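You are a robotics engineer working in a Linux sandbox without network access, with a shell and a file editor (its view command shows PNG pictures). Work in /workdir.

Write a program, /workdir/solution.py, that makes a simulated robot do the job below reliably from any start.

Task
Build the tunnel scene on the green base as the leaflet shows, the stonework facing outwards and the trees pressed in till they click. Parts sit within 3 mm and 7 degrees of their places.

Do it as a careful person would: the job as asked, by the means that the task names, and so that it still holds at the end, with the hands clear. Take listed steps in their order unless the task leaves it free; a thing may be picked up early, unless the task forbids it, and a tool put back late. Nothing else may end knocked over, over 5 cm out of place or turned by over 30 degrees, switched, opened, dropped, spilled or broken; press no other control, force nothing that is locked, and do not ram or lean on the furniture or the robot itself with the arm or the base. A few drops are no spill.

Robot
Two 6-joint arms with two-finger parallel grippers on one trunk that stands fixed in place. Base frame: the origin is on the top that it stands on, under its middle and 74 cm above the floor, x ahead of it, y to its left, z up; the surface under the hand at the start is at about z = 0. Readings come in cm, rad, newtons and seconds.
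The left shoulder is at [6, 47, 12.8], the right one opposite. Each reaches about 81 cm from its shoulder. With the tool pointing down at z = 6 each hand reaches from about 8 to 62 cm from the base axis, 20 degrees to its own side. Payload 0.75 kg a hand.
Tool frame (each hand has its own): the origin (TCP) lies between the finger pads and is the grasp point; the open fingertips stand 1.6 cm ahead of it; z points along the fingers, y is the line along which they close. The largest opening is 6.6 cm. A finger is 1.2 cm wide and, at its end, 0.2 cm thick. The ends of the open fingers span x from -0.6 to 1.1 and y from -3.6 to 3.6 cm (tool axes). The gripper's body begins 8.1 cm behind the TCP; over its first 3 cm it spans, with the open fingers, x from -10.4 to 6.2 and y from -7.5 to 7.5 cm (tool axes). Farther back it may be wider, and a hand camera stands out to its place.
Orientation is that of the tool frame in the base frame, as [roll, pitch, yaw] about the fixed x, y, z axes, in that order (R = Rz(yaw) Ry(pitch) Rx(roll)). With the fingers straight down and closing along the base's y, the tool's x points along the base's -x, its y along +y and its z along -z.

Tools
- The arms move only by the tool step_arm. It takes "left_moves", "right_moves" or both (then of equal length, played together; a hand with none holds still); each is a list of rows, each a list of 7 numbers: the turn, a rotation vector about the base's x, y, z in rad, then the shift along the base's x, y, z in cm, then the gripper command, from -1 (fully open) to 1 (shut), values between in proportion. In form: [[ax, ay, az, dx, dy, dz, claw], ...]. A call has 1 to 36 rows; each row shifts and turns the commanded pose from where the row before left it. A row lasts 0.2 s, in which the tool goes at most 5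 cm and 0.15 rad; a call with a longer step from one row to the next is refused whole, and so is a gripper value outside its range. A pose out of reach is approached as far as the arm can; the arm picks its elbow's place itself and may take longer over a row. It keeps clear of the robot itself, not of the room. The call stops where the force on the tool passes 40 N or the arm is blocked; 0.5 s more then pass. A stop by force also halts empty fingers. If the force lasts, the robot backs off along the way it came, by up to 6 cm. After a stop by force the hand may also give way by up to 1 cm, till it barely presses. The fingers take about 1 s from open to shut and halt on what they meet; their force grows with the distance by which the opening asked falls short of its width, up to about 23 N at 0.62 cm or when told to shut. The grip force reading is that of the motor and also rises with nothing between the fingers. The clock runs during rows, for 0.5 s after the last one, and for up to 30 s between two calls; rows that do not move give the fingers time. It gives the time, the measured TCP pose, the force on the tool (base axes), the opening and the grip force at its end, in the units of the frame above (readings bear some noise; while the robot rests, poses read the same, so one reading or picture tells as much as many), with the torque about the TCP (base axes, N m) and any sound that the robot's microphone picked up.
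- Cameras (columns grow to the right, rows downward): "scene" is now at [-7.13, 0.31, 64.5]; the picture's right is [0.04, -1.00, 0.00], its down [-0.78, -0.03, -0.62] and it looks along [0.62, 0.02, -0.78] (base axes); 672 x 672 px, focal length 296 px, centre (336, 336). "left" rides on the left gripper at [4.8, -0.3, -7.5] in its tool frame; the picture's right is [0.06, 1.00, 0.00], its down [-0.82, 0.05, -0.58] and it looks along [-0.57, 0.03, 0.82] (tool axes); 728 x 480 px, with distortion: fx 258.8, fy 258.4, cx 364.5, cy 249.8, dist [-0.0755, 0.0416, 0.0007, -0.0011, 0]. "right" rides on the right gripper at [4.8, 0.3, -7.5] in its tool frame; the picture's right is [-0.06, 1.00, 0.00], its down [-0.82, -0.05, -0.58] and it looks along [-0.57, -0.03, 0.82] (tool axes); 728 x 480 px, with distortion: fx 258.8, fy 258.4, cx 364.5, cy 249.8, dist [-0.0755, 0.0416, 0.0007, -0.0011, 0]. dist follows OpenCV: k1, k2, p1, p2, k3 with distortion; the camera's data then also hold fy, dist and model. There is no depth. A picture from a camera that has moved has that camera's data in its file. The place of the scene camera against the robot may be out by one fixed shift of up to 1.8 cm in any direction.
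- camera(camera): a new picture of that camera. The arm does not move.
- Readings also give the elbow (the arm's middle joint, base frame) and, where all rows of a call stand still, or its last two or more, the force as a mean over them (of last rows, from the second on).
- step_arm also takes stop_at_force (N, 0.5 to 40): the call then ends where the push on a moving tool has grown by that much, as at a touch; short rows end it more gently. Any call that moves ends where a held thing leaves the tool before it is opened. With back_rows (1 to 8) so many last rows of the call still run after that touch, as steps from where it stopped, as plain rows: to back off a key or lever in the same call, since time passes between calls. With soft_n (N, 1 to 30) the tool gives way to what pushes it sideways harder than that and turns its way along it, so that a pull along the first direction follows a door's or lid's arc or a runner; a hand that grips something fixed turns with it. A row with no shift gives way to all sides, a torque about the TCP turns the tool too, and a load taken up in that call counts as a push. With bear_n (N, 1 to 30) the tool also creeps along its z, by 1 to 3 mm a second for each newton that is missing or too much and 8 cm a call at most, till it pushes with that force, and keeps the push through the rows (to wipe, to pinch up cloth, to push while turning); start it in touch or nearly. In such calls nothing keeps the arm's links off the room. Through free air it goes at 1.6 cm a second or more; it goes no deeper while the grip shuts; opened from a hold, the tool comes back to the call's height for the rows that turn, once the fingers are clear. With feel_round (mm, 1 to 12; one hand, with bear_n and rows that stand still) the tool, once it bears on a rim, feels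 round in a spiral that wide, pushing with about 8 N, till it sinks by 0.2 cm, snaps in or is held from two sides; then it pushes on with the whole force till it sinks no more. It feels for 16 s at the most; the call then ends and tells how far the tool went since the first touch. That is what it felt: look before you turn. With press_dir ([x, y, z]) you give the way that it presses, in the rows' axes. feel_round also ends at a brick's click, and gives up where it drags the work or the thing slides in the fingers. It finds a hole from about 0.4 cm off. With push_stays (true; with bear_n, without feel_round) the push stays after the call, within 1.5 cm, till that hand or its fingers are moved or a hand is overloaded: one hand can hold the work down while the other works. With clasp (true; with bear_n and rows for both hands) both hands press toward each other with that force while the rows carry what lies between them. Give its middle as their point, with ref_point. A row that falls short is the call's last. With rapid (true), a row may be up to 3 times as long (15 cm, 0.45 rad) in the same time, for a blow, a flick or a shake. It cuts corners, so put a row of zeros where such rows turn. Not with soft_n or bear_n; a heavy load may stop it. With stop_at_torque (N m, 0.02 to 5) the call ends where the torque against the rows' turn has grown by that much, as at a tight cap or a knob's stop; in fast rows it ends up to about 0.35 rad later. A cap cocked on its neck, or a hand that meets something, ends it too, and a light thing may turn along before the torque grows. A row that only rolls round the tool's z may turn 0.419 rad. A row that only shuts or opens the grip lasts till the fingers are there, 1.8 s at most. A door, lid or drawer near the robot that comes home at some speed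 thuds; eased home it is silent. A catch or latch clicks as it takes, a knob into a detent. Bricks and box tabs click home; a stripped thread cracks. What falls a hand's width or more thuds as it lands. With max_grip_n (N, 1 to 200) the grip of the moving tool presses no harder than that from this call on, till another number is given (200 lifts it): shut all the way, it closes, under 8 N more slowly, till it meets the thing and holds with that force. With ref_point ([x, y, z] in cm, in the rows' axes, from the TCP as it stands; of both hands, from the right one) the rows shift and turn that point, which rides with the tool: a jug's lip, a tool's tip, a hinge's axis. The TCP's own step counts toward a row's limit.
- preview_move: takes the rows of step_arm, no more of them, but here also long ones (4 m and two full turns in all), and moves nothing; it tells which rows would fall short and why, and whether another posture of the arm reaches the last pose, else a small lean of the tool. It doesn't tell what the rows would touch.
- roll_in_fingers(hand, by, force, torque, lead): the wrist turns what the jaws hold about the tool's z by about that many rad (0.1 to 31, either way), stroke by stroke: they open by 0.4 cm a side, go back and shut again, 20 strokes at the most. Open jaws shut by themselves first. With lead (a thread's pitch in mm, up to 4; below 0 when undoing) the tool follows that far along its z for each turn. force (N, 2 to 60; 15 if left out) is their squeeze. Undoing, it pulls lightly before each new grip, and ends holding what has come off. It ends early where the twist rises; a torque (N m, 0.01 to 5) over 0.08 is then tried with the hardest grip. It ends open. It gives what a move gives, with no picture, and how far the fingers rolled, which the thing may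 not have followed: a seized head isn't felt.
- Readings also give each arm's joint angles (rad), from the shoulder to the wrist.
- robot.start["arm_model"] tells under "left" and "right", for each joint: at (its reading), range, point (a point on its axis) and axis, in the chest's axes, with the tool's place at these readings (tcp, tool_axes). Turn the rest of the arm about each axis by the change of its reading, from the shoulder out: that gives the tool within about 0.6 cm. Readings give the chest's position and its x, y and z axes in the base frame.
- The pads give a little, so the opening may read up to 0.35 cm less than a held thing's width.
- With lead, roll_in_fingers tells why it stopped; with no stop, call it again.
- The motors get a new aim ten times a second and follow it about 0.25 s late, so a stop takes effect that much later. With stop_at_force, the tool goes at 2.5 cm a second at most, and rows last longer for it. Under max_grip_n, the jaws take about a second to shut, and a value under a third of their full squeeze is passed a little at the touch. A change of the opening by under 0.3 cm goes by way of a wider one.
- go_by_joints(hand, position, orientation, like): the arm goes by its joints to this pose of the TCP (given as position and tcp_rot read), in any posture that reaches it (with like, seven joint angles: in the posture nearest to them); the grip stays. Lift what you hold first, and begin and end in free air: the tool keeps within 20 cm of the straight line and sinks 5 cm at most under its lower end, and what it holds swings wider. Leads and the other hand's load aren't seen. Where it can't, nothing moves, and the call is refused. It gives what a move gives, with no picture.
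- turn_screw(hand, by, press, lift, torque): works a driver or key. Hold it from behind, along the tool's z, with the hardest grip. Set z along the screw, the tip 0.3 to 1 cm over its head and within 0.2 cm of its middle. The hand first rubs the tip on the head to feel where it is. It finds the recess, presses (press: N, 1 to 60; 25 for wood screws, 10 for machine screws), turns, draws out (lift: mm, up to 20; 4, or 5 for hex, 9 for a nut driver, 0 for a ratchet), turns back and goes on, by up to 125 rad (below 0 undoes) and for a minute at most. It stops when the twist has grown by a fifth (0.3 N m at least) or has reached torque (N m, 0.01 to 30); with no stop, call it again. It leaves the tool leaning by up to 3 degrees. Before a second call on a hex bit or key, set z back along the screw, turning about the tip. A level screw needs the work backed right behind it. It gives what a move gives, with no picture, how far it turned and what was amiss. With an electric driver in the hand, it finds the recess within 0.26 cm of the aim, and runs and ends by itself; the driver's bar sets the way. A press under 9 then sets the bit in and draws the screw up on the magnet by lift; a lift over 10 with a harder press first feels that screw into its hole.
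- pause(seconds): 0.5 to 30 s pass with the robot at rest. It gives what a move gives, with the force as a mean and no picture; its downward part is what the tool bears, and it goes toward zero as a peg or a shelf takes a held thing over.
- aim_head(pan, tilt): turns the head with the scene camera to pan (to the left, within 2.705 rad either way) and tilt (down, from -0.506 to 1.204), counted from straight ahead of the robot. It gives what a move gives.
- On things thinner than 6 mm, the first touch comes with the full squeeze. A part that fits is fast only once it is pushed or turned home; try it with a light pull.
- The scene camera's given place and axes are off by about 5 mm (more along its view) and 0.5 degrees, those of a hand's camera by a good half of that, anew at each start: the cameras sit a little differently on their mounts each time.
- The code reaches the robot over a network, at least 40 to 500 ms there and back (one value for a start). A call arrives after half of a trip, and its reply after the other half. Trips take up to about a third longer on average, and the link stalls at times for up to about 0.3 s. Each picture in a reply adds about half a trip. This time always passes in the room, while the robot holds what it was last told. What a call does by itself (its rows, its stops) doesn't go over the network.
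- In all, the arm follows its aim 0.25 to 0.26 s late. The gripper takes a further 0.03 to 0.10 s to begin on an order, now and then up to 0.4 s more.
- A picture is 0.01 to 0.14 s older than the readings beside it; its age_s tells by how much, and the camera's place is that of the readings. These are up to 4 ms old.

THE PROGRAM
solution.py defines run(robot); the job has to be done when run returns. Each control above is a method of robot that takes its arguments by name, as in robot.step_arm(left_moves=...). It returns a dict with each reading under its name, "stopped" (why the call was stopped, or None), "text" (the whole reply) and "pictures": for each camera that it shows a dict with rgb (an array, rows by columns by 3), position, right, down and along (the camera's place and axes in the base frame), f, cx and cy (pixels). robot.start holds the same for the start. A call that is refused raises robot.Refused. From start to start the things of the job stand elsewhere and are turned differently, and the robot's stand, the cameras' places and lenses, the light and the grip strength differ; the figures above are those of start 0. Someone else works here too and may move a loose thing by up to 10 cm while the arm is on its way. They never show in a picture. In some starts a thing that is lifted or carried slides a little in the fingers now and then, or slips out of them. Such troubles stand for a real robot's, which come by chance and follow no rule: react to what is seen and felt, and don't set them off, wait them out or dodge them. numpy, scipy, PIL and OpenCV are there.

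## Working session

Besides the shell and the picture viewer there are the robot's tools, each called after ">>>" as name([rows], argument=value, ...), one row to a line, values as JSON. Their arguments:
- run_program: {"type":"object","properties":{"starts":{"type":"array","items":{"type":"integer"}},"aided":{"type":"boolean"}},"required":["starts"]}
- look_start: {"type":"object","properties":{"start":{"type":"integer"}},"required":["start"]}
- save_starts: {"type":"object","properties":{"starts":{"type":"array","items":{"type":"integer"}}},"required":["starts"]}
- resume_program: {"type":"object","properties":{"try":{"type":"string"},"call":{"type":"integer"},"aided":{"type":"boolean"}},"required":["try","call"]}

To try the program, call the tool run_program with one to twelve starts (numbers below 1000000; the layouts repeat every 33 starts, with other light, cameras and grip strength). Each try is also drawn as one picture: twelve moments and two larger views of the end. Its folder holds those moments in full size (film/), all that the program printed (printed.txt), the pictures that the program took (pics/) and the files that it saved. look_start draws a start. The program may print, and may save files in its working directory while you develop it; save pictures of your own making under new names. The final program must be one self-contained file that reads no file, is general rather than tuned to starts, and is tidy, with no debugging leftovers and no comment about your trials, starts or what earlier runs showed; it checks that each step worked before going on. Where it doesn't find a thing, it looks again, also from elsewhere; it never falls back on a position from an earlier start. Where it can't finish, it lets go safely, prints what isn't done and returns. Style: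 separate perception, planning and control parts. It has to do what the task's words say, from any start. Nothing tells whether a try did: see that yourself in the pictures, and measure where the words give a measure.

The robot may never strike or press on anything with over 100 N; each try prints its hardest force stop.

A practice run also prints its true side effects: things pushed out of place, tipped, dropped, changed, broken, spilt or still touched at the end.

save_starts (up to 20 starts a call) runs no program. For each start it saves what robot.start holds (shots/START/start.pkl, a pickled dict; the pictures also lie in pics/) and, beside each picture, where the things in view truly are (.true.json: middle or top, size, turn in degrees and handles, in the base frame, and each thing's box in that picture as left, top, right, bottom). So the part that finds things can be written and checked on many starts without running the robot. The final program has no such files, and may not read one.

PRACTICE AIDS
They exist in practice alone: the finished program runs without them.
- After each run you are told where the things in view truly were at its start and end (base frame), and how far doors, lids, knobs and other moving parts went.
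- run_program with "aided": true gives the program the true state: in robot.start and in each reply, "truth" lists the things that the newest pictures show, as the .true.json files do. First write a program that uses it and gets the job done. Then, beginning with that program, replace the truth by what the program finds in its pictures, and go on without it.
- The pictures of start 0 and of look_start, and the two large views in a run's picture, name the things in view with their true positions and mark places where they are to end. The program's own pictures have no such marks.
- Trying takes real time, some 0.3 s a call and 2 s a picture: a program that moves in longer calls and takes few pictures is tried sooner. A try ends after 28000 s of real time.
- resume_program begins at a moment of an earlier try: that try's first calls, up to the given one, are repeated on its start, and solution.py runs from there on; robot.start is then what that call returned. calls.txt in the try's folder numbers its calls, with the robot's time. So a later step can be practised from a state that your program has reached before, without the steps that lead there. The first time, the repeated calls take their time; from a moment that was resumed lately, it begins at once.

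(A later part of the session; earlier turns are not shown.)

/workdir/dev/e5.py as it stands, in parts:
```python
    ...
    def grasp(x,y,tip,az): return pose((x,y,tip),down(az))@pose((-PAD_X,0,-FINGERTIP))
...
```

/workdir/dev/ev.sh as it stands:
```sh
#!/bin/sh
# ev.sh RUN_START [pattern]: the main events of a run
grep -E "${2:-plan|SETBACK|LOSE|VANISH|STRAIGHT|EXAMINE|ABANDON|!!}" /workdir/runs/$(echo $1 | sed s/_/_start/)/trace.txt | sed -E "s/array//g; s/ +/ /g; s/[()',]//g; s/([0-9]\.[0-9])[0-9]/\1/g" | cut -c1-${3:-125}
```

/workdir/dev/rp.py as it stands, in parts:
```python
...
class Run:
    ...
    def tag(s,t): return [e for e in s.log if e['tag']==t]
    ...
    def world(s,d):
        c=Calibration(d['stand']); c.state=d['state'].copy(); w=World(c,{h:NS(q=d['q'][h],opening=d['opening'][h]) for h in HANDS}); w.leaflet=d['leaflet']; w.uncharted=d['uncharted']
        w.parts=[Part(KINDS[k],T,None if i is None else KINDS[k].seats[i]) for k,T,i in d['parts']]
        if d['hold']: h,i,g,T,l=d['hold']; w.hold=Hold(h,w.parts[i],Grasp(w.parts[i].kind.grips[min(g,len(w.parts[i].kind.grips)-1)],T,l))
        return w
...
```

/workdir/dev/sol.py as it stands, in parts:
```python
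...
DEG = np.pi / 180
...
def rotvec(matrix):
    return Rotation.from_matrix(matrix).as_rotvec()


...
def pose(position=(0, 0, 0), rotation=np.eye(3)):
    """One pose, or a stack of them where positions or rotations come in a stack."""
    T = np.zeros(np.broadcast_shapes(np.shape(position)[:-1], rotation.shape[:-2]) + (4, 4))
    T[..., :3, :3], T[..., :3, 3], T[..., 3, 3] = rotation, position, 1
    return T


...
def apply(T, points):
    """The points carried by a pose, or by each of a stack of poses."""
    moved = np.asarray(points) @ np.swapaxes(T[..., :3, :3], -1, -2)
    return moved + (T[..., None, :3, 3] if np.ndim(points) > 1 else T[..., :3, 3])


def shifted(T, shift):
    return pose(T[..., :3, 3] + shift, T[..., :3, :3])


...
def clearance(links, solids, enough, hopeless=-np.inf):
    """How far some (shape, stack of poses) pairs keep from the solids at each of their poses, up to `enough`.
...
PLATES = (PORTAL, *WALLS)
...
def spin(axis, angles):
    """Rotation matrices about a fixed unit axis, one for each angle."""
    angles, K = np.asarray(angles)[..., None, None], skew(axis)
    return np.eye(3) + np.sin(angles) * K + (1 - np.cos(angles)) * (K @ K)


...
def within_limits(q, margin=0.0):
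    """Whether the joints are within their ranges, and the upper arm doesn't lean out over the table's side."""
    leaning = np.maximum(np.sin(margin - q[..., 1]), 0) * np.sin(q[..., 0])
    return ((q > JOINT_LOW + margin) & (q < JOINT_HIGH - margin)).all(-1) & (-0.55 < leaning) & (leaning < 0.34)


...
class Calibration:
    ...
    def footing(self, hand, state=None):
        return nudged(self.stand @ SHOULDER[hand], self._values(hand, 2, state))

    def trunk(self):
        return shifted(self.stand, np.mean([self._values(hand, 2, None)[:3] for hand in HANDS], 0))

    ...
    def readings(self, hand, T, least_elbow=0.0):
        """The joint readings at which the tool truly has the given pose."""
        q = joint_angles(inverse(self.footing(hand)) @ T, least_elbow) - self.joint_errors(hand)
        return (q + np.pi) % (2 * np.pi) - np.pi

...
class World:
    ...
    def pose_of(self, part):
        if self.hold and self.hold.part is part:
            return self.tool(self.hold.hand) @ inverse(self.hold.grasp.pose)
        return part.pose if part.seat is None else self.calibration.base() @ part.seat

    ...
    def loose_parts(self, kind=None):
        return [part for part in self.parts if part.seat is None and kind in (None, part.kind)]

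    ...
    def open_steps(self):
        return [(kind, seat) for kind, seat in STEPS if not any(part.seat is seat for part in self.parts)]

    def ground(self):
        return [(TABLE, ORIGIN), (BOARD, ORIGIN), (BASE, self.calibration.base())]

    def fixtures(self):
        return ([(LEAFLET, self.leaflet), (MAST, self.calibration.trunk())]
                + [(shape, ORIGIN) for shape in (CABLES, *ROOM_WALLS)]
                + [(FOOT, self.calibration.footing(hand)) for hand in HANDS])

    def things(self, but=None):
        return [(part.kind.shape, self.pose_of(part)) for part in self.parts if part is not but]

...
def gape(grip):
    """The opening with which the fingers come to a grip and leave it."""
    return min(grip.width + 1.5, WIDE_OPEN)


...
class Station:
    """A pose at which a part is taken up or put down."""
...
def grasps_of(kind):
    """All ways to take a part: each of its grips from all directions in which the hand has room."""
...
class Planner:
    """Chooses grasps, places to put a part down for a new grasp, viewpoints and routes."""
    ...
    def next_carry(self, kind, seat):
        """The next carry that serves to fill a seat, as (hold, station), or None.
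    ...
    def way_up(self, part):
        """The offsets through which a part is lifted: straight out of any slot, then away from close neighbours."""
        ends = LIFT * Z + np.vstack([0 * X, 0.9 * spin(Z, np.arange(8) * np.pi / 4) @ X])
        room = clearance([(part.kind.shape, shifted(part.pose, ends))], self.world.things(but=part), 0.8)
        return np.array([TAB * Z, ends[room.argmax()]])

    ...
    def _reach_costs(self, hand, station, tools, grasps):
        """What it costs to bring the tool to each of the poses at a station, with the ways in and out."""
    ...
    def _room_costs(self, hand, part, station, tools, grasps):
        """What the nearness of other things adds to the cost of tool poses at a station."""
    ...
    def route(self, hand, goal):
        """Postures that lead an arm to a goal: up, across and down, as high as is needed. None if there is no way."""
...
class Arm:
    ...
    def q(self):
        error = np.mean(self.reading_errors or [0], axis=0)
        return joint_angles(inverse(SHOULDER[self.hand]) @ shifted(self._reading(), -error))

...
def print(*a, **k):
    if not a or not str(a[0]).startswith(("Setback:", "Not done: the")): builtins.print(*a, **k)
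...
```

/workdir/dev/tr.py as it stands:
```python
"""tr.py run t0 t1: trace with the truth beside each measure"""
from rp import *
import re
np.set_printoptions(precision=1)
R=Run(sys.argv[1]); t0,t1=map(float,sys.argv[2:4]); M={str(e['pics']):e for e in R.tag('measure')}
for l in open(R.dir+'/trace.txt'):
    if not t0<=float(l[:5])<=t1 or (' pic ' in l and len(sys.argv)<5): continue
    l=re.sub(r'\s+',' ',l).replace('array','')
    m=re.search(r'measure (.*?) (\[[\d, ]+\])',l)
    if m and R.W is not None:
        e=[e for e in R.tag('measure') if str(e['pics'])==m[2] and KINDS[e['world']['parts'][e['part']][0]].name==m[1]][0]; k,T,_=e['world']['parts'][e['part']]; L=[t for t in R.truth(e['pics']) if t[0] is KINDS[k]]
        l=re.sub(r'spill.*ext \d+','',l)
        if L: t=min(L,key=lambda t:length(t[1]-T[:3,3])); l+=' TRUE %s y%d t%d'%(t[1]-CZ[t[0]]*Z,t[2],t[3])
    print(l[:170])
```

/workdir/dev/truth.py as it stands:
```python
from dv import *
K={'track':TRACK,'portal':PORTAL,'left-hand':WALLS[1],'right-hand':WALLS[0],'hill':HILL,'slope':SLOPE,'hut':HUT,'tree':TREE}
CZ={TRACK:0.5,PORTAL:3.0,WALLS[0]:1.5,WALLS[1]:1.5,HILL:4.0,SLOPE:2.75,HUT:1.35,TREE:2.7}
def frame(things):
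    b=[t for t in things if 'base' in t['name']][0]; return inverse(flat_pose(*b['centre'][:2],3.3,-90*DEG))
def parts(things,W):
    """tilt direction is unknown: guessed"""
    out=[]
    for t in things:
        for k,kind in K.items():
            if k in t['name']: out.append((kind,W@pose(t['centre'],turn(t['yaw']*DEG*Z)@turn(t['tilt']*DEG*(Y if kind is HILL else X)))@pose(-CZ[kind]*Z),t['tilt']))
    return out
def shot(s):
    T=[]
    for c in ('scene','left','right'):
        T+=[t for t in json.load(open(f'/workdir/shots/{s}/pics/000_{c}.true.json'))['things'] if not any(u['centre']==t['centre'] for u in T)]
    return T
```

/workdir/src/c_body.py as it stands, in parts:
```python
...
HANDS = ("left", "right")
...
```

```bash
cd /workdir/dev && cat t27.py; cat ../src/c_body.py; cat > t38.py <<'EOF'
from rp import *
R=Run('017_142')
for t in (554,564):
    w=R.world(min(R.tag('plan'),key=lambda e:abs(e['t']-t))['world']); pl=Planner(w)
    k,seat=w.open_steps()[0]
    for p in w.loose_parts(k):
        print(t,p.pose[:3,3],rotvec(p.pose[:3,:3])/DEG)
        st=Station(p.pose,pl.way_up(p)[::-1],np.inf); G=grasps_of(k); tools=np.array([g.pose for g in G])[None]
        for h in HANDS:
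            c=pl._reach_costs(h,st,tools,G)[0]; i=np.flatnonzero(np.isfinite(c))
            if len(i): print(h,np.round(c[i],1),np.round(pl._room_costs(h,p,st,tools[0,i],[G[j] for j in i]),1))
    print(w.calibration.trunk()[:3,3],[w.calibration.footing(h)[:3,3] for h in HANDS])
EOF
./py t38.py
```

```text
from truth import *
from types import SimpleNamespace as NS
def tilt(T): return np.arccos(-T[2,2].clip(-1,1))/DEG
def make(s):
    T=shot(s); W=frame(T); w=World(Calibration(W),{h:NS(q=HOME[h],opening=6.6) for h in HANDS}); w.uncharted=False
    w.parts=[Part(k,P) for k,P,t in parts(T,W)]; return w
def step(w,pl,kind,seat,verbose=False,watch=True):
    line=[]; hops=[]; worst=0
    for hop in range(5):
        for h in HANDS: w.arms[h].q=HOME[h]; w.arms[h].opening=6.6
        c=pl.next_carry(kind,seat)
        if not c: line.append('NONE'); break
        hold,st=c; h=hold.hand; A=w.arms[h]; G=hold.part.pose@hold.grasp.pose; A.opening=gape(hold.grasp.grip)
        qs=w.calibration.readings(h,np.array([G,st.pose@hold.grasp.pose])); worst=max(worst,posture_cost(qs).max())
        hops.append('%s%d(%d,%d|%.2f)'%(h[0],hold.part.kind.grips.index(hold.grasp.grip),tilt(G),tilt(st.pose@hold.grasp.pose),qs[:,2].min()))
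        if pl.route(h,w.calibration.readings(h,G@pose(-hold.grasp.lead*Z))) is None: line.append('NOROUTE1')
        w.hold=hold; A.q=w.calibration.readings(h,shifted(G,pl.way_up(hold.part)[-1])); A.opening=hold.grasp.grip.width
        q=w.calibration.readings(h,shifted(st.pose@hold.grasp.pose,st.way_in[0]))
        if pl.route(h,q) is None: line.append('NOROUTE2')
        A.q=q
        if watch:
            v=pl.watch_posts(hold,st)
            if not v: line.append('NOWATCH')
            elif all(pl.route(other(h),x) is None for x in v[:8]): line.append('NOROUTE3')
        w.hold=None; hold.part.pose=st.pose
        if st.seat is seat: hold.part.seat=seat; break
    else: line.append('LOOP')
    if line or verbose or len(hops)>1 or worst>2.5: return '%s%d '%(kind.name[:5],[x is seat for x in kind.seats].index(True))+'+'.join(hops)+' '+' '.join(line)
def play(s,verbose=False):
    w=make(s); pl=Planner(w); t0=time.time(); out=[step(w,pl,kind,seat,verbose) for kind,seat in STEPS]
    print(s,inverse(w.calibration.stand)[:2,3].round(),len(w.parts),'%.0fs'%(time.time()-t0),'; '.join(filter(None,out)),flush=True)
if __name__=='__main__':
    for s in eval(sys.argv[1]): play(s,len(sys.argv)>2)


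# ======================================================================================
# The robot's body
# ======================================================================================

HANDS = ("left", "right")
SHOULDER = {"left": pose((6, 47, 12.8)), "right": pose((6, -47, 12.8))}
CAMERA_MOUNT = {"left": pose((4.75, -0.29, -7.515), turn((-0.4900, -0.4616, 1.4595))),
                "right": pose((4.75, 0.29, -7.515), turn((-0.4690, -0.4978, 1.5744)))}
ELBOW, FOREARM, WRIST_TO_TCP = np.array([5.955, 0, 30.005]), 30.0, 19.976
JOINT_LOW = np.array([-2.9, -0.9, 0.42, -2.6, 0.25, -3.05])
JOINT_HIGH = np.array([2.9, 1.2, 3.05, 2.6, 2.13, 3.05])
WIDE_OPEN, SHUT = 6.6, 0.2
PAD_X, FINGERTIP = 0.32, 1.63


def spin(axis, angles):
    """Rotation matrices about a fixed unit axis, one for each angle."""
    angles, K = np.asarray(angles)[..., None, None], skew(axis)
    return np.eye(3) + np.sin(angles) * K + (1 - np.cos(angles)) * (K @ K)


def link_poses(q):
    """Upper arm, forearm and tool as seen from the shoulder, for one set of joint angles or many."""
    upper = spin(Z, q[..., 0]) @ spin(Y, q[..., 1])
    fore = upper @ spin(Y, q[..., 2]) @ spin(Z, q[..., 3])
    tool = fore @ spin(Y, q[..., 4]) @ spin(Z, q[..., 5])
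    elbow = upper @ ELBOW
    tcp = elbow + FOREARM * fore[..., 2] + WRIST_TO_TCP * tool[..., 2]
    return pose(0 * elbow, upper), pose(elbow, fore), pose(tcp, tool)


def tool_pose(q):
    return link_poses(q)[2]


def joint_angles(T, least_elbow=0.0):
    """Joint angles for tool poses as seen from the shoulder; a far pose is neared as the elbow allows."""
    wrist = T[..., :3, 3] - WRIST_TO_TCP * T[..., :3, 2]
    upper, crook = length(ELBOW), np.arctan2(ELBOW[0], ELBOW[2])
    bend = np.arccos(np.clip(((wrist ** 2).sum(-1) - upper ** 2 - FOREARM ** 2) / (2 * upper * FOREARM), -1, 1))
    bend = np.maximum(bend, least_elbow - crook)
    waist = np.arctan2(wrist[..., 1], wrist[..., 0])
    shoulder = (np.arctan2(np.hypot(wrist[..., 0], wrist[..., 1]), wrist[..., 2]) - crook
                - np.arctan2(FOREARM * np.sin(bend), upper + FOREARM * np.cos(bend)))
    M = spin(Y, -shoulder - bend - crook) @ spin(Z, -waist) @ T[..., :3, :3]
    return np.stack([waist, shoulder, bend + crook, np.arctan2(M[..., 1, 2], M[..., 0, 2]),
                     np.arccos(np.clip(M[..., 2, 2], -1, 1)), np.arctan2(M[..., 2, 1], -M[..., 2, 0])], -1)


def within_limits(q, margin=0.0):
    """Whether the joints are within their ranges, and the upper arm doesn't lean out over the table's side."""
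    leaning = np.maximum(np.sin(margin - q[..., 1]), 0) * np.sin(q[..., 0])
    return ((q > JOINT_LOW + margin) & (q < JOINT_HIGH - margin)).all(-1) & (-0.55 < leaning) & (leaning < 0.34)


def finger_shape(side):
    """A finger of the shut gripper, in tool axes."""
    blade = np.vstack([box((-0.18, 0.825), (0, 0.182), (FINGERTIP, FINGERTIP))[::2],
                       box((-2.093, 2.165), (0.464, 2.479), (-4.5, -4.5))[::2]])
    bulge = [(1.818 + 1.039 * np.cos(a), -5.216 + 1.039 * np.sin(a)) for a in np.radians([-80, -40, 0, 20, 40, 60])]
    root = prism(bulge + [(1.965, -4.5), (-2.093, -4.5), (-2.3, -5.6), (-2.0, -6.3)], 1, 0.972) + 1.436 * Y
    slide = box((-2.6, 1.6), (0.4, 2.6), (-8, -6.2))
    return Shape([(ROBOT, corners * (1, side, 1)) for corners in (blade, root, slide)])


FINGERS = {side: finger_shape(side) for side in SIDES}
JAWS = Shape([(ROBOT, hull.points + side * WIDE_OPEN / 2 * Y) for side in SIDES for hull in FINGERS[side].hulls[:2]],
             spacing=0.2)
PALM = Shape([(ROBOT, box((-2.9, 1.6), 7.5, (-10.2, -6.6))), (ROBOT, box((1, 6.4), 1.3, (-9.8, -7.0))),
              (ROBOT, prism([(-2.5, -10.5), (-8.6, -8.0), (-12.3, -12), (-12.3, -13.5), (-8, -15), (-2.5, -15)], 1, 2.4)),
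              (ROBOT, box((-4.2, 3.2), 2.8, (-16, -8))), (ROBOT, lathe([(4.6, -23.5), (4.6, -15)], sides=8))],
             spacing=1.0)
UPPER_ARM_SHAPE = Shape([(ROBOT, box(3, 3, (0, 33))), (ROBOT, box(3.5, 5.8, (-4, 8))),
                         (ROBOT, box((-3, 9.5), 5.2, (26, 33.5)))], spacing=2.0)
FOREARM_SHAPE = Shape([(ROBOT, lathe([(5.5, -3), (5.5, 5), (3.6, 9)], sides=8)),
                       (ROBOT, lathe([(3.8, 5), (3.8, 32)], sides=8))], spacing=2.0)
FOOT = Shape([(ROBOT, lathe([(11.05, -12.8), (11.05, -11.8)], sides=8) @ turn(np.pi / 8 * Z)),
              (ROBOT, lathe([(7.0, -12), (6.8, -5.0)])), (ROBOT, lathe([(5.5, -5), (5.5, 2.5)])),
              (ROBOT, box((-20, 0), 5.5, (-12.8, -7.2)))], spacing=1.0)
MAST = Shape([(ROBOT, lathe([(5.2, 0), (5.2, 2), (4.0, 8.5)])),
              (ROBOT, np.vstack([lathe([(2, 4), (2, 10)], sides=8), lathe([(2, 66)], (-16.5, 0), sides=8)]))],
             spacing=1.0)


def hand_solids(T, opening):
    """The hand at one tool pose or many, as (shape, pose) pairs: two fingers, then the palm."""
    return [(FINGERS[side], T @ pose(side * opening / 2 * Y)) for side in SIDES] + [(PALM, T)]


def arm_solids(footing, q, opening):
    upper, fore, tool = (footing @ T for T in link_poses(q))
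    return hand_solids(tool, opening) + [(FOREARM_SHAPE, fore), (UPPER_ARM_SHAPE, upper)]
554 [  0.133 -17.908  -0.503] [-110.132    0.331    0.263]
[  4.396 -33.732  -3.247] [array([-42.692, -27.707,   9.522]), array([ 51.485, -27.758,   9.583])]
564 [ -0.015 -15.886  -1.479] [ 0.063 -0.022 -0.029]
left [0.1 0.7 0.1 0.8 0.3 0.9 0.6 1.2 1.1 1.7 4.3 3.6 3.9 3.4 1.7 2.2 0.6 1.2 0.3 0.9 0.1 0.7 0.8 1.4 0.9 1.5 1.  1.7 1.3 1.9 1.7 2.4 2.5 3.1 5.  4.4 4.5 4.  2.5 3.  1.4 1.9 1.  1.6 0.9 1.5 0.8
 1.5 0.9 1.5 1.1 1.7 1.4 2.1 2.3 2.8 5.1 4.4 4.9 4.3 2.3 2.8 1.4 1.9 1.  1.6 0.9 1.5] [0.  0.  0.  0.  0.  0.  0.  0.  0.  0.  inf inf 0.9 inf 0.  0.  0.  0.  0.  0.  0.  0.  0.  0.  0.  0.  0.  0.  0.  0.  0.  0.  0.  0.  inf inf 0.9 inf 0.  0.  0.  0.  0.  0.  0.  0.  0.
 0.  0.  0.  0.  0.  0.  0.  0.6 0.  inf inf 0.9 inf 0.  0.  0.  0.  0.  0.  0.  0. ]
right [0.9 0.2 0.8 0.2 0.9 0.3 1.2 0.5 1.7 1.1 4.  4.5 0.6 1.1 1.6 0.9 1.7 1.  1.9 1.3 2.4 1.8 4.8 5.4 2.1 1.6 0.9 1.6 0.9 1.7 1.  1.9 1.3 2.5 1.9 4.6 5.2 2.1 1.1] [0.  0.  0.  0.  0.  0.  0.  0.  0.  0.  inf inf 0.  0.  0.  0.  0.  0.  0.  0.  0.  0.  inf inf 0.  0.  0.  0.  0.  0.  0.  0.  0.  0.6 0.  inf inf 0.  0. ]
[  4.396 -33.732  -3.247] [array([-42.693, -27.705,   9.521]), array([ 51.485, -27.758,   9.585])]
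```

```bash
cd /workdir/dev && ./ev.sh 017_142 "discover|found" 150 | head -30; for r in 132 133 137 139 144 145 147 154 157 158 163; do echo $r; ./ev.sh 017_$r "found track" 150 | head -4; done
```

```text
 62 discover [39.1 11.2 -0.5] [14 15 13]
 62 found hill [37.9 10.0 -1.9] [ 6.1 4.7 72.6] agr 0.6 sup 0.8 spill 0.0 pat 1.0 ext 446
 62 found hut [34.2 4.0 -2.2] [57.4 78.5 83.7] agr 0.7 sup 0.8 spill 0.1 pat 1.0 ext 149
 72 discover [ 25.2 -17.9 1.3] [16 17 13]
 72 found track [ 24.0 -15.8 -1.5] [-0.3 -0.4 0.1] agr 0.7 sup 0.7 spill 0.1 pat 1.4 ext 578
 80 discover [ 13.2 -25.0 0.2] [18 19 13]
 80 found slope [ 13.4 -24.9 -2.5] [-0.6 0.4 14.8] agr 0.8 sup 0.8 spill 0.0 pat 1.0 ext 243
 80 found track [ 0.1 -17.9 -0.5 ] [-110.1 0.3 0.2] agr 0.6 sup 0.6 spill 0.2 pat 0.6 ext 236
 90 discover [34.7 -5.4 -0.4 ] [20 21 13]
 90 found slope [33.9 -4.8 -1.6] [ -42.4 -1.1 -171.9] agr 0.8 sup 0.8 spill 0.0 pat 1.0 ext 255
 106 discover [-26.2 6.8 0.7] [22 23 13]
 106 found portal [-24.5 4. -1.0] [0.7 0.1 0.0] agr 0.7 sup 0.8 spill 0.1 pat 1.3 ext 299
 106 found portal [-24.5 9.0 -1.0] [ 0.7 -0.1 0.1] agr 0.7 sup 0.7 spill 0.0 pat 1.8 ext 291
 106 found left-hand wall [-28.5 -1.1 -1.0] [-0.5 -0.4 -0.5] agr 0.8 sup 0.8 spill 0.0 pat 0.4 ext 122
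 117 discover [-21.1 -1.0 0.3] [24 25 13]
 117 found right-hand wall [-20.5 -6.1 -1.0] [ 0.0 -0.0 -0.2] agr 0.8 sup 0.9 spill 0.0 pat 0.7 ext 131
 117 found right-hand wall [-20.5 -1.0 -1.0] [ 0.5 -0.1 -0.3] agr 0.8 sup 0.8 spill 0.0 pat 0.4 ext 124
 117 found left-hand wall [-28.5 -6.0 -1.0] [2.4 0.3 1.6] agr 0.8 sup 0.9 spill 0.0 pat 0.8 ext 103
 126 discover [-35.2 -17.0 -2.1] [26 27 13]
 126 found tree [-31.5 -16.8 -0.7] [137.0 -8.9 -99.2 ] agr 0.8 sup 0.7 spill 0.0 pat 1.0 ext 128
 135 discover [-38.9 -0.3 -2.3] [28 29 13]
 135 found tree [-36.3 -2.9 -2.4] [ -0.0 -0.1 -130.5] agr 0.8 sup 0.7 spill 0.0 pat 1.0 ext 94
 145 discover [ 0.8 -21.3 -2.1] [30 31 13]
 145 found tree [ 0.9 -22.7 -2.4] [ -1.3 0.8 -139.4] agr 0.8 sup 0.7 spill 0.0 pat 1.0 ext 88
 424 discover [18.4 -6.1 1.1] [68 69 67]
 424 found track [19.1 -4.4 -2.2] [ 0.9 -1.0 -90.6] agr 0.7 sup 0.9 spill 0.0 pat 2.1 ext 599
 554 SETBACK no way is found to bring a track to its seat 
 564 discover [ 0.2 -18.1 1.5] [91 92 90]
 564 found track [ -0.0 -15.8 -1.4] [ 0.0 -0.0 -0.0] agr 0.6 sup 0.7 spill 0.0 pat 1.5 ext 674
 1692 SETBACK no way is found to bring a tree to its seat 
132
 82 found track [ 24.0 -15.8 -1.5] [-0.2 -0.1 0.0] agr 0.6 sup 0.8 spill 0.2 pat 1.8 ext 583
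 92 found track [ 0.0 -15.8 -1.5] [-0.4 -0.0 0.0] agr 0.6 sup 0.8 spill 0.1 pat 1.5 ext 583
 197 found track [-5.4 -3.3 -0.0] [ 0.5 -1.0 179.6] agr 0.7 sup 0.9 spill 0.0 pat 1.8 ext 618
133
 94 found track [ 24.0 -16.2 -1.5] [ 0.0 -1.8 179.9] agr 0.6 sup 0.9 spill 0.0 pat 2.1 ext 581
 108 found track [ -0. -15.8 -1.5] [ 0.1 -0.1 0.0] agr 0.6 sup 0.8 spill 0.1 pat 2.1 ext 662
 353 found track [ -0. -15.9 -1.5] [ 0.6 -0.3 0.1] agr 0.8 sup 0.9 spill 0.0 pat 2.0 ext 664
 601 found track [ 7.2 0.0 -0.3 ] [0.2 1.7 0.4] agr 0.5 sup 0.9 spill 0.0 pat 2.2 ext 477
137
 68 found track [ 24.0 -15.8 -1.5] [ 0.2 -0.1 -0.0] agr 0.6 sup 0.7 spill 0.1 pat 1.8 ext 605
 94 found track [ -0. -15.8 -1.5] [ 0.0 -0.1 -0.0] agr 0.7 sup 0.8 spill 0.0 pat 1.8 ext 671
139
 63 found track [ 24.0 -15.8 -1.5] [ 0.0 -0.1 0.0] agr 0.6 sup 0.6 spill 0.1 pat 1.7 ext 581
 190 found track [ 0. -15.9 -1.5] [-1.7 -0.0 -0.0] agr 0.6 sup 0.6 spill 0.1 pat 1.3 ext 627
 569 found track [7.4 0.2 0.0] [-1.3 1.2 0.4] agr 0.5 sup 0.8 spill 0.0 pat 2.0 ext 598
144
 80 found track [ 24.0 -15.8 -1.5] [-0.2 0.0 0. ] agr 0.7 sup 0.7 spill 0.1 pat 2.0 ext 621
 106 found track [ 0.0 -15.8 -1.5] [0.1 0.0 0.0] agr 0.7 sup 0.6 spill 0.0 pat 2.0 ext 617
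145
 81 found track [ 23.9 -15.9 -1.5] [-0.8 -0.2 -0.0] agr 0.6 sup 0.8 spill 0.0 pat 1.8 ext 490
 120 found track [ -0.0 -16.1 -1.9 ] [ 0.9 -0.6 -0.1] agr 0.6 sup 0.7 spill 0.0 pat 0.8 ext 627
147
 81 found track [ 24.0 -15.8 -1.5] [-0.3 -0.2 -0.1] agr 0.7 sup 0.8 spill 0.1 pat 1.4 ext 599
 91 found track [ 0.0 -15.9 -1.5] [-1.4 0.1 0.0] agr 0.6 sup 0.6 spill 0.1 pat 0.7 ext 608
154
 63 found track [ 24.0 -15.8 -1.4] [0.0 0.3 0.1] agr 0.7 sup 0.8 spill 0.1 pat 1.8 ext 480
 84 found track [ -0. -15.8 -1.4] [ 0.0 0. -0. ] agr 0.7 sup 0.7 spill 0.0 pat 2.3 ext 662
 282 found track [-7.1 1.5 0.1] [ -6.3 0.2 -10.5] agr 0.6 sup 0.9 spill 0.0 pat 2.3 ext 651
157
 89 found track [ 24.0 -15.8 -1.5] [-0.0 0.0 -0.0] agr 0.7 sup 0.8 spill 0.2 pat 1.3 ext 604
 98 found track [ 0.0 -16.1 -1.6] [0.1 1.6 0.5] agr 0.5 sup 0.7 spill 0.0 pat 1.4 ext 636
158
 88 found track [ 24.0 -15.8 -1.5] [-0.0 -0.1 0.0] agr 0.7 sup 0.7 spill 0.1 pat 2.1 ext 645
 114 found track [ -0.0 -15.8 -1.5 ] [ 0.5 -0.1 0.0] agr 0.6 sup 0.6 spill 0.1 pat 1.5 ext 649
163
 76 found track [ 24.0 -15.9 -1.5] [0.4 0.0 0.1] agr 0.6 sup 0.8 spill 0.1 pat 2.0 ext 603
 129 found track [ 0.0 -15.9 -1.5] [-0.1 0.0 0.0] agr 0.7 sup 0.6 spill 0.1 pat 2.0 ext 644
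```

```bash
cd /workdir/dev && ./ev.sh 017_154 | head -24; cat > t39.py <<'EOF'
from rp import *
R=Run('017_154')
e=min(R.tag('plan'),key=lambda e:abs(e['t']-349)); w=R.world(e['world']); pl=Planner(w)
k,seat=w.open_steps()[0]
for p in w.parts: print(p.kind.name,np.round(w.pose_of(p)[:3,3],1)) if p.kind not in PLATES else 0
hold,st=pl.next_carry(k,seat); h=hold.hand; G=hold.part.pose@hold.grasp.pose@pose(-hold.grasp.lead*Z); w.arms[h].opening=gape(hold.grasp.grip)
goal=w.calibration.readings(h,G); print(h,goal,w.arms[h].q,G)
old=pl.room
def room(hand,q,enough,*a):
    r=old(hand,q,enough,*a); print('   room',np.round(r[::max(1,len(r)//25)],1),r[-1],within_limits(q,margin=-.04).all()); return r
pl.room=room
print(pl.route(h,goal) is None)
EOF
./py t39.py
```

```text
 176 plan track [-7.4 0. ] left 0 from [ -0.  -15.8 -1.4] to [-7.4 0.0 -0.2] tilt 15 call 70
 238 SETBACK the track hasnt gone in 
 241 plan track [-7.4 0. ] left 0 from [ 0.0 -15.8 -1.5] to [-7.4 0.0 -0.2] tilt 15 call 107
 253 SETBACK the track has slipped in the fingers 
 253 plan track [-7.4 0. ] left 0 from [ 0.0 -15.8 -1.5] to [-7.4 -0.0 -0.2] tilt 13 call 112
 266 !! None stopped in row 1 left hand: the held thing left the tool; the commanded pose is now the measured one
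 267 SETBACK stopped in row 1 left hand: the held thing left the tool; the commanded pose is now the measured one 
 268 LOSE track
 282 plan track [-7.4 0. ] left 0 from [-7.1 1.5 0.1] to [-7.4 0.0 -0.2] tilt 0 call 123
 290 SETBACK the track has shifted 
 296 plan track [-7.4 0. ] left 0 from [-7.1  1.5 -0.0] to [-7.4 0.0 -0.2] tilt 0 call 129
 349 plan track [7.4 0. ] right 1 from [ 24.0 -15.8 -1.4] to [ 7.4 0.0 -0.2] tilt 15 call 164
 351 SETBACK there is no free way for the right hand 
 352 plan track [7.4 0. ] right 1 from [ 24.0 -15.8 -1.4] to [ 7.4 0.0 -0.2] tilt 15 call 167
 354 SETBACK there is no free way for the right hand 
 355 plan track [7.4 0. ] right 1 from [ 24.0 -15.8 -1.4] to [ 7.4 0.0 -0.2] tilt 15 call 170
 356 SETBACK there is no free way for the right hand 
 358 plan track [7.4 0. ] right 1 from [ 24.0 -15.8 -1.4] to [ 7.4 0.0 -0.2] tilt 15 call 173
 359 SETBACK there is no free way for the right hand 
 360 plan track [7.4 0. ] right 1 from [ 24.0 -15.8 -1.4] to [ 7.4 0.0 -0.2] tilt 15 call 176
 362 SETBACK there is no free way for the right hand 
 362 plan track [7.4 0. ] right 1 from [ 24.0 -15.8 -1.4] to [ 7.4 0.0 -0.2] tilt 15 call 179
 364 SETBACK there is no free way for the right hand 
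 365 plan track [7.4 0. ] right 1 from [ 24.0 -15.8 -1.4] to [ 7.4 0.0 -0.2] tilt 15 call 182
hill [ 22.4 -25.3  -2.5]
track [ 24.1 -15.8  -1.5]
slope [19.7  1.1 -1.4]
hut [27.  -8.1 -2.2]
slope [31.2 -1.3 -1.4]
tree [-39.7 -10.7  -2.5]
tree [-34.3 -11.2  -2.5]
tree [-23.5 -22.5  -2.5]
track [-7.5  0.  -0.3]
right [ 1.207 -0.269  2.509  0.139  0.675 -0.464] [ 0.288 -0.451  1.932 -0.018  1.664  0.283] [[  0.964   0.002  -0.265  26.164]
 [  0.003  -1.      0.001 -15.813]
 [ -0.265  -0.002  -0.964   2.339]
 [  0.      0.      0.      1.   ]]
   room [2.2 2.2 2.2 2.2 2.2 2.2 2.2 2.2 2.2 2.2 2.2 2.2 2.2 2.2 2.2 2.2 2.2 2.2 2.2 2.2 2.2 2.2 2.2 1.8 1.6 1.5 1.4 1.2 1.1 1.  0.8 0.7] 0.7444453239440918 False
   room [2.2 2.2 2.2 2.2 2.2 2.2 2.2 2.2 2.2 2.2 2.2 2.2 2.2 2.2 2.2 2.2 2.2 2.2 2.2 2.2 2.2 2.2 2.2 2.2 2.2 1.8 1.6 1.4 1.3 1.1 1.  0.8 0.7] 0.7444453239440918 False
   room [2.2 2.2 2.2 2.2 2.2 2.2 2.2 2.2 2.2 2.2 2.2 2.2 2.2 2.2 2.2 2.2 2.2 2.2 2.2 2.2 2.2 2.2 2.2 2.2 2.2 2.2 2.2 2.2 1.7 1.6 1.4 1.2 1.  0.9 0.7] 0.7444453239440918 False
   room [2.2 2.2 2.2 2.2 2.2 2.2 2.2 2.2 2.2 2.2 2.2 2.2 2.2 2.2 2.2 2.2 2.2 2.2 2.2 2.2 2.2 2.2 2.2 2.2 2.2 2.2 2.2 2.2 2.2 2.2 2.2 1.8 1.6 1.4 1.2 1.  0.9 0.7] 0.7444453239440918 False
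   room [2.2 2.2 2.2 2.2 2.2 2.2 2.2 2.2 2.2 2.2 2.2 2.2 2.2 2.2 2.2 2.2 2.2 2.2 2.2 2.2 2.2 2.2 2.2 2.2 2.2 2.2 2.2 2.2 2.2 2.2 2.2 2.2 2.2 2.2 1.9 1.7 1.5 1.3 1.1 1.  0.9 0.7] 0.7444453239440918 False
   room [2.2 2.2 2.2 2.2 2.2 2.2 2.2 2.2 2.2 2.2 2.2 2.2 2.2 2.2 2.2 2.2 2.2 2.2 2.2 2.2 2.2 2.2 2.2 2.2 2.2 2.2 2.2 2.2 2.2 1.7 1.6 1.4 1.2 1.  0.9 0.7] 0.7444453239440918 False
   room [2.2 2.2 2.2 2.2 2.2 2.2 2.2 2.2 2.2 2.2 2.2 2.2 2.2 2.2 2.2 2.2 2.2 2.2 2.2 2.2 2.2 2.2 2.2 2.2 2.2 2.2 2.2 2.2 2.2 2.2 2.2 2.2 2.2 2.2 2.2 2.2 1.9 1.7 1.5 1.3 1.1 1.  0.9 0.7] 0.7444453239440918 False
True
```

```bash
cd /workdir/dev && cat > t38.py <<'EOF'
"""t38.py run t kind: why a part can't be taken"""
from rp import *
R=Run(sys.argv[1])
w=R.world(min(R.tag('plan'),key=lambda e:abs(e['t']-float(sys.argv[2])))['world']); pl=Planner(w)
for p in w.loose_parts():
    k=p.kind
    if sys.argv[3] not in k.name: continue
    print(p.pose[:3,3],p.pose[:3,2],apply(p.pose,k.grips[0].point),w.calibration.footing('left')[:3,3])
    st=Station(p.pose,pl.way_up(p)[::-1],np.inf); G=grasps_of(k); twins = pose(rotation=spin(Z, np.arange(k.symmetry) * 2 * np.pi / k.symmetry)); tools=twins[:,None]@np.array([g.pose for g in G])
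    for h in HANDS:
        c=pl._reach_costs(h,st,tools,G); a,i=np.nonzero(np.isfinite(c))
        if not len(i): continue
        T=st.pose@tools[a,i]; leads,gapes=np.array([(G[j].lead,gape(G[j].grip)) for j in i]).T
        ways=np.concatenate([T@pose(-s*leads[:,None]*Z) for s in (0,.5,1)]+[shifted(T,st.way_in[0])]); q=w.calibration.readings(h,ways)
        arm=w.arm(h,q,np.tile(gapes,4)[:,None]); th=w.things(but=p)
        r=np.array([clearance(l,s,4,-9).reshape(4,-1).min(0) for l,s in ((arm[:2],th),(arm[:2],w.ground()),(arm[:2],w.fixtures()),(arm[2:3],w.fixtures()),(arm[3:4],w.fixtures()),(arm[2:4],th+w.ground()))]).T
        m=(r-(.15,-.3,.4,2.3,2.3,.8)).min(1); print(h,len(i),(m>0).sum())
        for j in np.argsort(-m)[:5]: print('  ',r[j],'cost %.1f tilt %.0f'%(c[a[j],i[j]],np.arccos(-T[j,2,2])/DEG),q[j])
EOF
./py t38.py 017_142 1692 tree; ./py t38.py 017_133 1800 tree;  ./py t38.py 017_139 1590 tree; ./py tr.py 017_139 1580 1790 | cut -c1-230
```

```text
[-31.572 -16.888  -0.757] [-0.949 -0.087 -0.303] [-35.178 -17.22   -1.909] [-42.659 -27.704   9.509]
left 436 8
   [ 4.    -0.217  0.515  2.948  4.     0.962] cost 1.2 tilt 37 [-1.208 -0.016  2.593  0.423  1.147 -0.122]
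   [ 4.    -0.217  0.515  2.948  4.     0.962] cost 1.2 tilt 37 [-1.208 -0.016  2.593  0.423  1.147 -0.122]
   [ 4.    -0.22   0.46   2.417  4.     2.25 ] cost 0.8 tilt 31 [-1.205 -0.138  2.661  0.436  1.068 -0.107]
   [ 4.    -0.22   0.46   2.417  4.     2.25 ] cost 0.8 tilt 31 [-1.205 -0.138  2.661  0.436  1.068 -0.107]
   [4.    0.292 0.421 2.681 4.    3.67 ] cost 0.4 tilt 20 [-0.971 -0.243  2.672  0.283  1.001  0.382]
[-30.041 -14.02   -0.949] [ 0.002 -0.006  1.   ] [-30.033 -14.043   2.851] [-47.298 -23.616   9.627]
left 626 544
   [4.    2.517 4.    4.    4.    3.371] cost 3.6 tilt 60 [-1.786  0.149  2.407  0.673  1.519 -2.661]
   [4.    2.935 4.    4.    4.    4.   ] cost 0.3 tilt 0 [-1.049 -0.383  2.516 -0.018  1.038 -1.778]
   [4.    2.935 4.    4.    4.    4.   ] cost 0.2 tilt 0 [-1.08  -0.376  2.511 -0.018  1.036  1.332]
   [4.    2.703 4.    4.    4.    4.   ] cost 0.2 tilt 7 [-0.911 -0.369  2.513 -0.172  1.048 -1.296]
   [4.    2.703 4.    4.    4.    4.   ] cost 0.3 tilt 7 [-0.943 -0.373  2.514 -0.173  1.048  1.814]
[-29.339  15.138  -2.455] [0.004 0.001 1.   ] [-29.323  15.143   1.345] [-47.298 -23.616   9.627]
left 652 372
   [4.    1.783 3.922 4.    4.    4.   ] cost 0.7 tilt 22 [-0.243  0.294  1.845 -0.497  0.97  -1.536]
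   [4.    2.375 2.364 4.    4.    4.   ] cost 1.1 tilt 30 [-0.632  0.213  2.021  0.656  0.74   1.771]
   [4.    2.441 2.343 4.    4.    4.   ] cost 1.0 tilt 30 [-0.62   0.215  2.004  0.644  0.746 -1.345]
   [4.    2.588 2.184 4.    4.    4.   ] cost 0.6 tilt 7 [-0.392  0.411  1.598 -0.116  1.268  2.53 ]
   [4.    2.234 2.279 4.    4.    3.829] cost 1.5 tilt 38 [-0.685  0.214  2.086  0.918  0.724  1.495]
[-31.075 -29.169  -2.004] [-0.866  0.5    0.003] [-34.366 -27.27   -1.994] [-47.298 -23.616   9.627]
left 306 26
   [4.    0.079 1.13  4.    4.    2.529] cost 1.2 tilt 38 [-2.021  0.104  2.433  0.1    1.295  0.018]
   [4.    0.079 1.13  4.    4.    2.529] cost 1.2 tilt 38 [-2.021  0.104  2.433  0.1    1.295  0.018]
   [4.    0.074 1.199 3.302 4.    4.   ] cost 0.5 tilt 23 [-2.02  -0.118  2.571  0.109  1.116  0.026]
   [4.    0.074 1.199 3.302 4.    4.   ] cost 0.5 tilt 23 [-2.02  -0.118  2.571  0.109  1.116  0.026]
   [4.    0.068 1.039 3.914 4.    4.   ] cost 0.8 tilt 31 [-2.022 -0.005  2.5    0.105  1.205  0.021]
[-33.766 -17.224  -2.503] [-0.006  0.003  1.   ] [-33.788 -17.213   1.297] [-42.26  -27.795   9.61 ]
left 512 182
   [4.    1.754 2.447 4.    4.    3.497] cost 1.2 tilt 37 [-0.567 -0.001  2.393 -0.098  1.381 -0.01 ]
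   [4.    1.745 2.568 4.    4.    4.   ] cost 0.4 tilt 22 [-0.586 -0.223  2.513 -0.087  1.221 -0.035]
   [4.    1.699 2.48  4.    4.    4.   ] cost 0.7 tilt 30 [-0.575 -0.11   2.452 -0.093  1.301 -0.021]
   [4.    1.498 2.431 4.    4.    3.507] cost 1.2 tilt 38 [-0.439 -0.015  2.413 -0.18   1.368 -0.101]
   [4.    1.481 2.419 4.    4.    4.   ] cost 0.8 tilt 30 [-0.46  -0.125  2.469 -0.169  1.29  -0.129]
 1580 trim 2 [-0.02 0.04 -0.01 0.41 0.16 -0.1 ] 
 1594 trim 8 [ 1.8 1.98 -12.11 10.56 -10.59 -4.51] 
 1596 grip left 0 0.0 
 1598 grip left 0.4 0.4 
 1600 grip left 4.05 4.09 
 1602 LOSE tree 
 1602 SETBACK the fingers didn't close on the tree as they should 
 1603 SETBACK the left arm hasn't got to where it was sent t: 1603.1 left_position: [15.27, 38.48, 28.7] left_tcp_rot: [-2.845, -0.389, 1.677] left_contact_force: [-3.4, 
 1615 grip left 6.6 6.6 
 1623 discover [-36.31 -15.66 -2.2 ] [254, 255, 253] 
 1623 found tree [-33.79 -17.22 -2.45] [ 0.61 0.2 -96.96] agr 0.83 sup 0.77 spill 0.00 pat 1.00 ext 92 
 1623 plan tree [-10.5 -7. ] ('left', 0, 'from', ([-33.79, -17.22, -2.45]), 'to', ([-10.52, -6.99, 0.02]), 'tilt 7', 'call', 878) 
 1625 grip left 4.05 4.09 
 1629 measure tree [256] agr 0.80 sup 0.91  [-0. -0. 0. -0.03 -0.05 -0.02]  TRUE [-33.8 -17.2  -2.5] y127 t0
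 1633 trim 2 [ 0.01 -0.04 -0.11 -0.08 -0.11 0.05] 
 1647 trim 8 [ 1.39 2.65 -12.12 13.9 -5.71 3.27] 
 1648 grip left 0 0.0 
 1651 grip left 0.4 0.4 
 1652 grip left 4.05 4.09 
 1655 LOSE tree 
 1655 SETBACK the fingers didn't close on the tree as they should 
 1659 grip left 6.6 6.6 
 1666 discover [-36.3 -15.64 -2.19] [258, 259, 257] 
 1666 found tree [-33.82 -17.24 -2.5 ] [ -0.03 0.05 142.27] agr 0.86 sup 0.76 spill 0.00 pat 1.00 ext 83 
 1666 plan tree [-10.5 -7. ] ('left', 0, 'from', ([-33.82, -17.24, -2.5 ]), 'to', ([-10.52, -6.99, 0.02]), 'tilt 7', 'call', 904) 
 1668 grip left 4.05 4.09 
 1672 measure tree [260] agr 0.79 sup 0.89  [-0.01 -0.01 0. 0.05 -0.15 -0.01]  TRUE [-33.8 -17.2  -2.5] y127 t0
 1687 trim 8 [ 1.38 2.41 -4.82 7.25 -5.38 1.21] 
 1688 SETBACK the left arm hasn't got to where it was sent t: 1688.4 left_position: [15.58, 38.83, 10.19] left_tcp_rot: [3.117, -0.222, -3.056] left_contact_force: [0.2, 
 1692 grip left 6.6 6.6 
 1692 plan tree [-10.5 -7. ] ('left', 0, 'from', ([-33.83, -17.25, -2.5 ]), 'to', ([-10.51, -7. , 0.02]), 'tilt 7', 'call', 919) 
 1694 grip left 4.05 4.09 
 1698 measure tree [262] agr 0.82 sup 0.91  [ 0.01 0. 0.01 -0.04 0.19 -0.01]  TRUE [-33.8 -17.2  -2.5] y127 t0
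 1701 trim 2 [-0.06 0.01 -0.01 -0.03 0.27 -0.03] 
 1709 trim 8 [ 0.23 0.43 -3.04 1.31 -0.93 -0.21] 
 1711 grip left 0 0.18 
 1711 !! None stopped in row 1 (left hand): the held thing left the tool; the commanded pose is now the measured one 
 1711 SETBACK stopped in row 1 (left hand): the held thing left the tool; the commanded pose is now the measured one 
 1717 grip left 6.6 6.6 
 1717 VANISHED tree [-33.82 -17.24 -2.49] 
 1717 LOSE tree 
 1724 discover [-50.81 -6.79 -2.29] [264, 265, 263] 
 1724 found tree [-52.51 -3.64 -2.04] [ 29.44 91.94 -64.97] agr 0.90 sup 0.71 spill 0.00 pat 1.00 ext 121 
 1724 plan tree [-10.5 -7. ] ('left', 0, 'from', ([-52.51, -3.64, -2.04]), 'to', ([-10.51, -7. , 0.02]), 'tilt 60', 'call', 942) 
 1726 grip left 4.05 4.09 
 1731 measure tree [266] agr 0.87 sup 0.87  [-0.03 0.04 0.04 -0.74 2.34 0.1 ]  TRUE [-51.1  -5.9  -4.7] y210 t90
 1736 trim 3 [ 0.05 -0.01 -0.13 -0.08 -0.44 -0.2 ] 
 1741 trim 2 [ 0.02 0.02 -0.11 -0.43 -0.37 -0.22] 
 1742 grip left 0 2.46 
 1759 measure tree [267, 268] agr 0.78 sup 0.73  [ 0.01 0.03 0.05 0.25 -0.02 -0.01]  TRUE [-10.4  -7.    2.7] y58 t0
 1761 trim 1 [ 0.05 0.03 0.01 0.48 -0.67 -0.06] 
 1765 lower 2 [ 0.06 0.01 -0.02] [-0.5, -1.8, -1.1] 
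 1765 measure tree [269, 270] agr 0.81 sup 0.75  [-0. -0.04 -0.02 -0.11 -0.12 0.02]  TRUE [-10.3  -7.    1.2] y59 t0
 1765 trim 0 [-0.04 0.03 0.02 0.27 -0.16 -0.18] 
 1770 press 3.5 [-0.01 -0.03 0.13] 
 1770 !! snap None 
 1772 press 3.5 [-0.01 -0.01 0.02] 
 1774 grip left 2.86 2.86 
 1776 grip left 4.05 4.07 
 1778 measure tree [271, 272] agr 0.85 sup 0.85  [ 0.02 0. -0.01 0.22 -0.05 -0.03]  TRUE [-10.5  -7.    0. ] y58 t0
 1778 inspect 
 1787 measure hill [273, 274] agr 0.64 sup 0.68  [-0. 0.01 -0. -0.02 -0.13 -0.01]  TRUE [0. 0. 0.] y0 t0
 1787 measure slope [273, 274] agr 0.71 sup 0.01  [-0.01 0.03 0.03 0.15 0.01 -0.09]  TRUE [-0.1  7.7  0. ] y180 t0
 1787 measure tree [273, 274] agr 0.79 sup 0.43  [ 0.01 0.01 0.01 -0.2 0.17 0.02]  TRUE [12.   7.8  0. ] y70 t0
 1787 measure slope [273, 274] agr 0.72 sup 0.78  [-0.02 -0.04 0. 0.17 -0.09 0.16]  TRUE [-0.1  7.7  0. ] y180 t0
 1787 measure portal [273, 274] agr 0.54 sup 0.78  [-0. -0.01 -0.05 -0.04 0.04 -0.37]  TRUE [-3.5  0.   0. ] y-90 t0
 1787 measure portal [273, 274] agr 0.66 sup 0.84  [ 0. 0.04 -0.06 -0.1 -0.11 0.34]  TRUE [-3.5  0.   0. ] y-90 t0
 1787 measure hut [273, 274] agr 0.85 sup 0.86  [-0. 0.02 0. -0.28 -0.11 0.04]  TRUE [10.5 -6.2 -0.2] y0 t0
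 1787 measure right-hand wall [273, 274] agr 0.63 sup 0.83  [ 0.02 0.03 -0. -0.19 0.13 -0.06]  TRUE [3.4 7.6 0. ] y90 t0
 1787 measure right-hand wall [273, 274] agr 0.87 sup 0.91  [-0.05 -0.04 -0.04 -0.04 -0.15 -0. ]  TRUE [3.4 7.6 0. ] y90 t0
 1787 measure left-hand wall [273, 274] agr 0.67 sup 0.88  [-0.02 0.02 0.01 -0.18 -0.05 0.13]  TRUE [-3.4  7.6  0. ] y-90 t0
 1787 measure left-hand wall [273, 274] agr 0.83 sup 0.87  [ 0.02 -0.03 -0. -0.06 0.19 0.15]  TRUE [-3.4  7.6  0. ] y-90 t0
 1787 measure tree [273, 274] agr 0.79 sup 0.64  [-0. 0.02 0.03 -0.18 0.16 0.02]  TRUE [12.   7.8  0. ] y70 t0
 1787 measure track [273, 274] agr 0.71 sup 0.85  [-0.02 0.29 0.1 3.7 0.04 0.28]  TRUE [-7.5  0.2 -0.1] y0 t3
 1787 measure track [273, 274] agr 0.76 sup 0.86  [-0.01 -0.03 -0.01 -0.16 0.02 0.05]  TRUE [-7.5  0.2 -0.1] y0 t3
 1787 measure tree [273, 274] agr 0.66 sup 0.94  [-0.01 0.01 -0. -0.06 -0.1 0.02]  TRUE [12.   7.8  0. ] y70 t0
 1787 EXAMINE slope 
```

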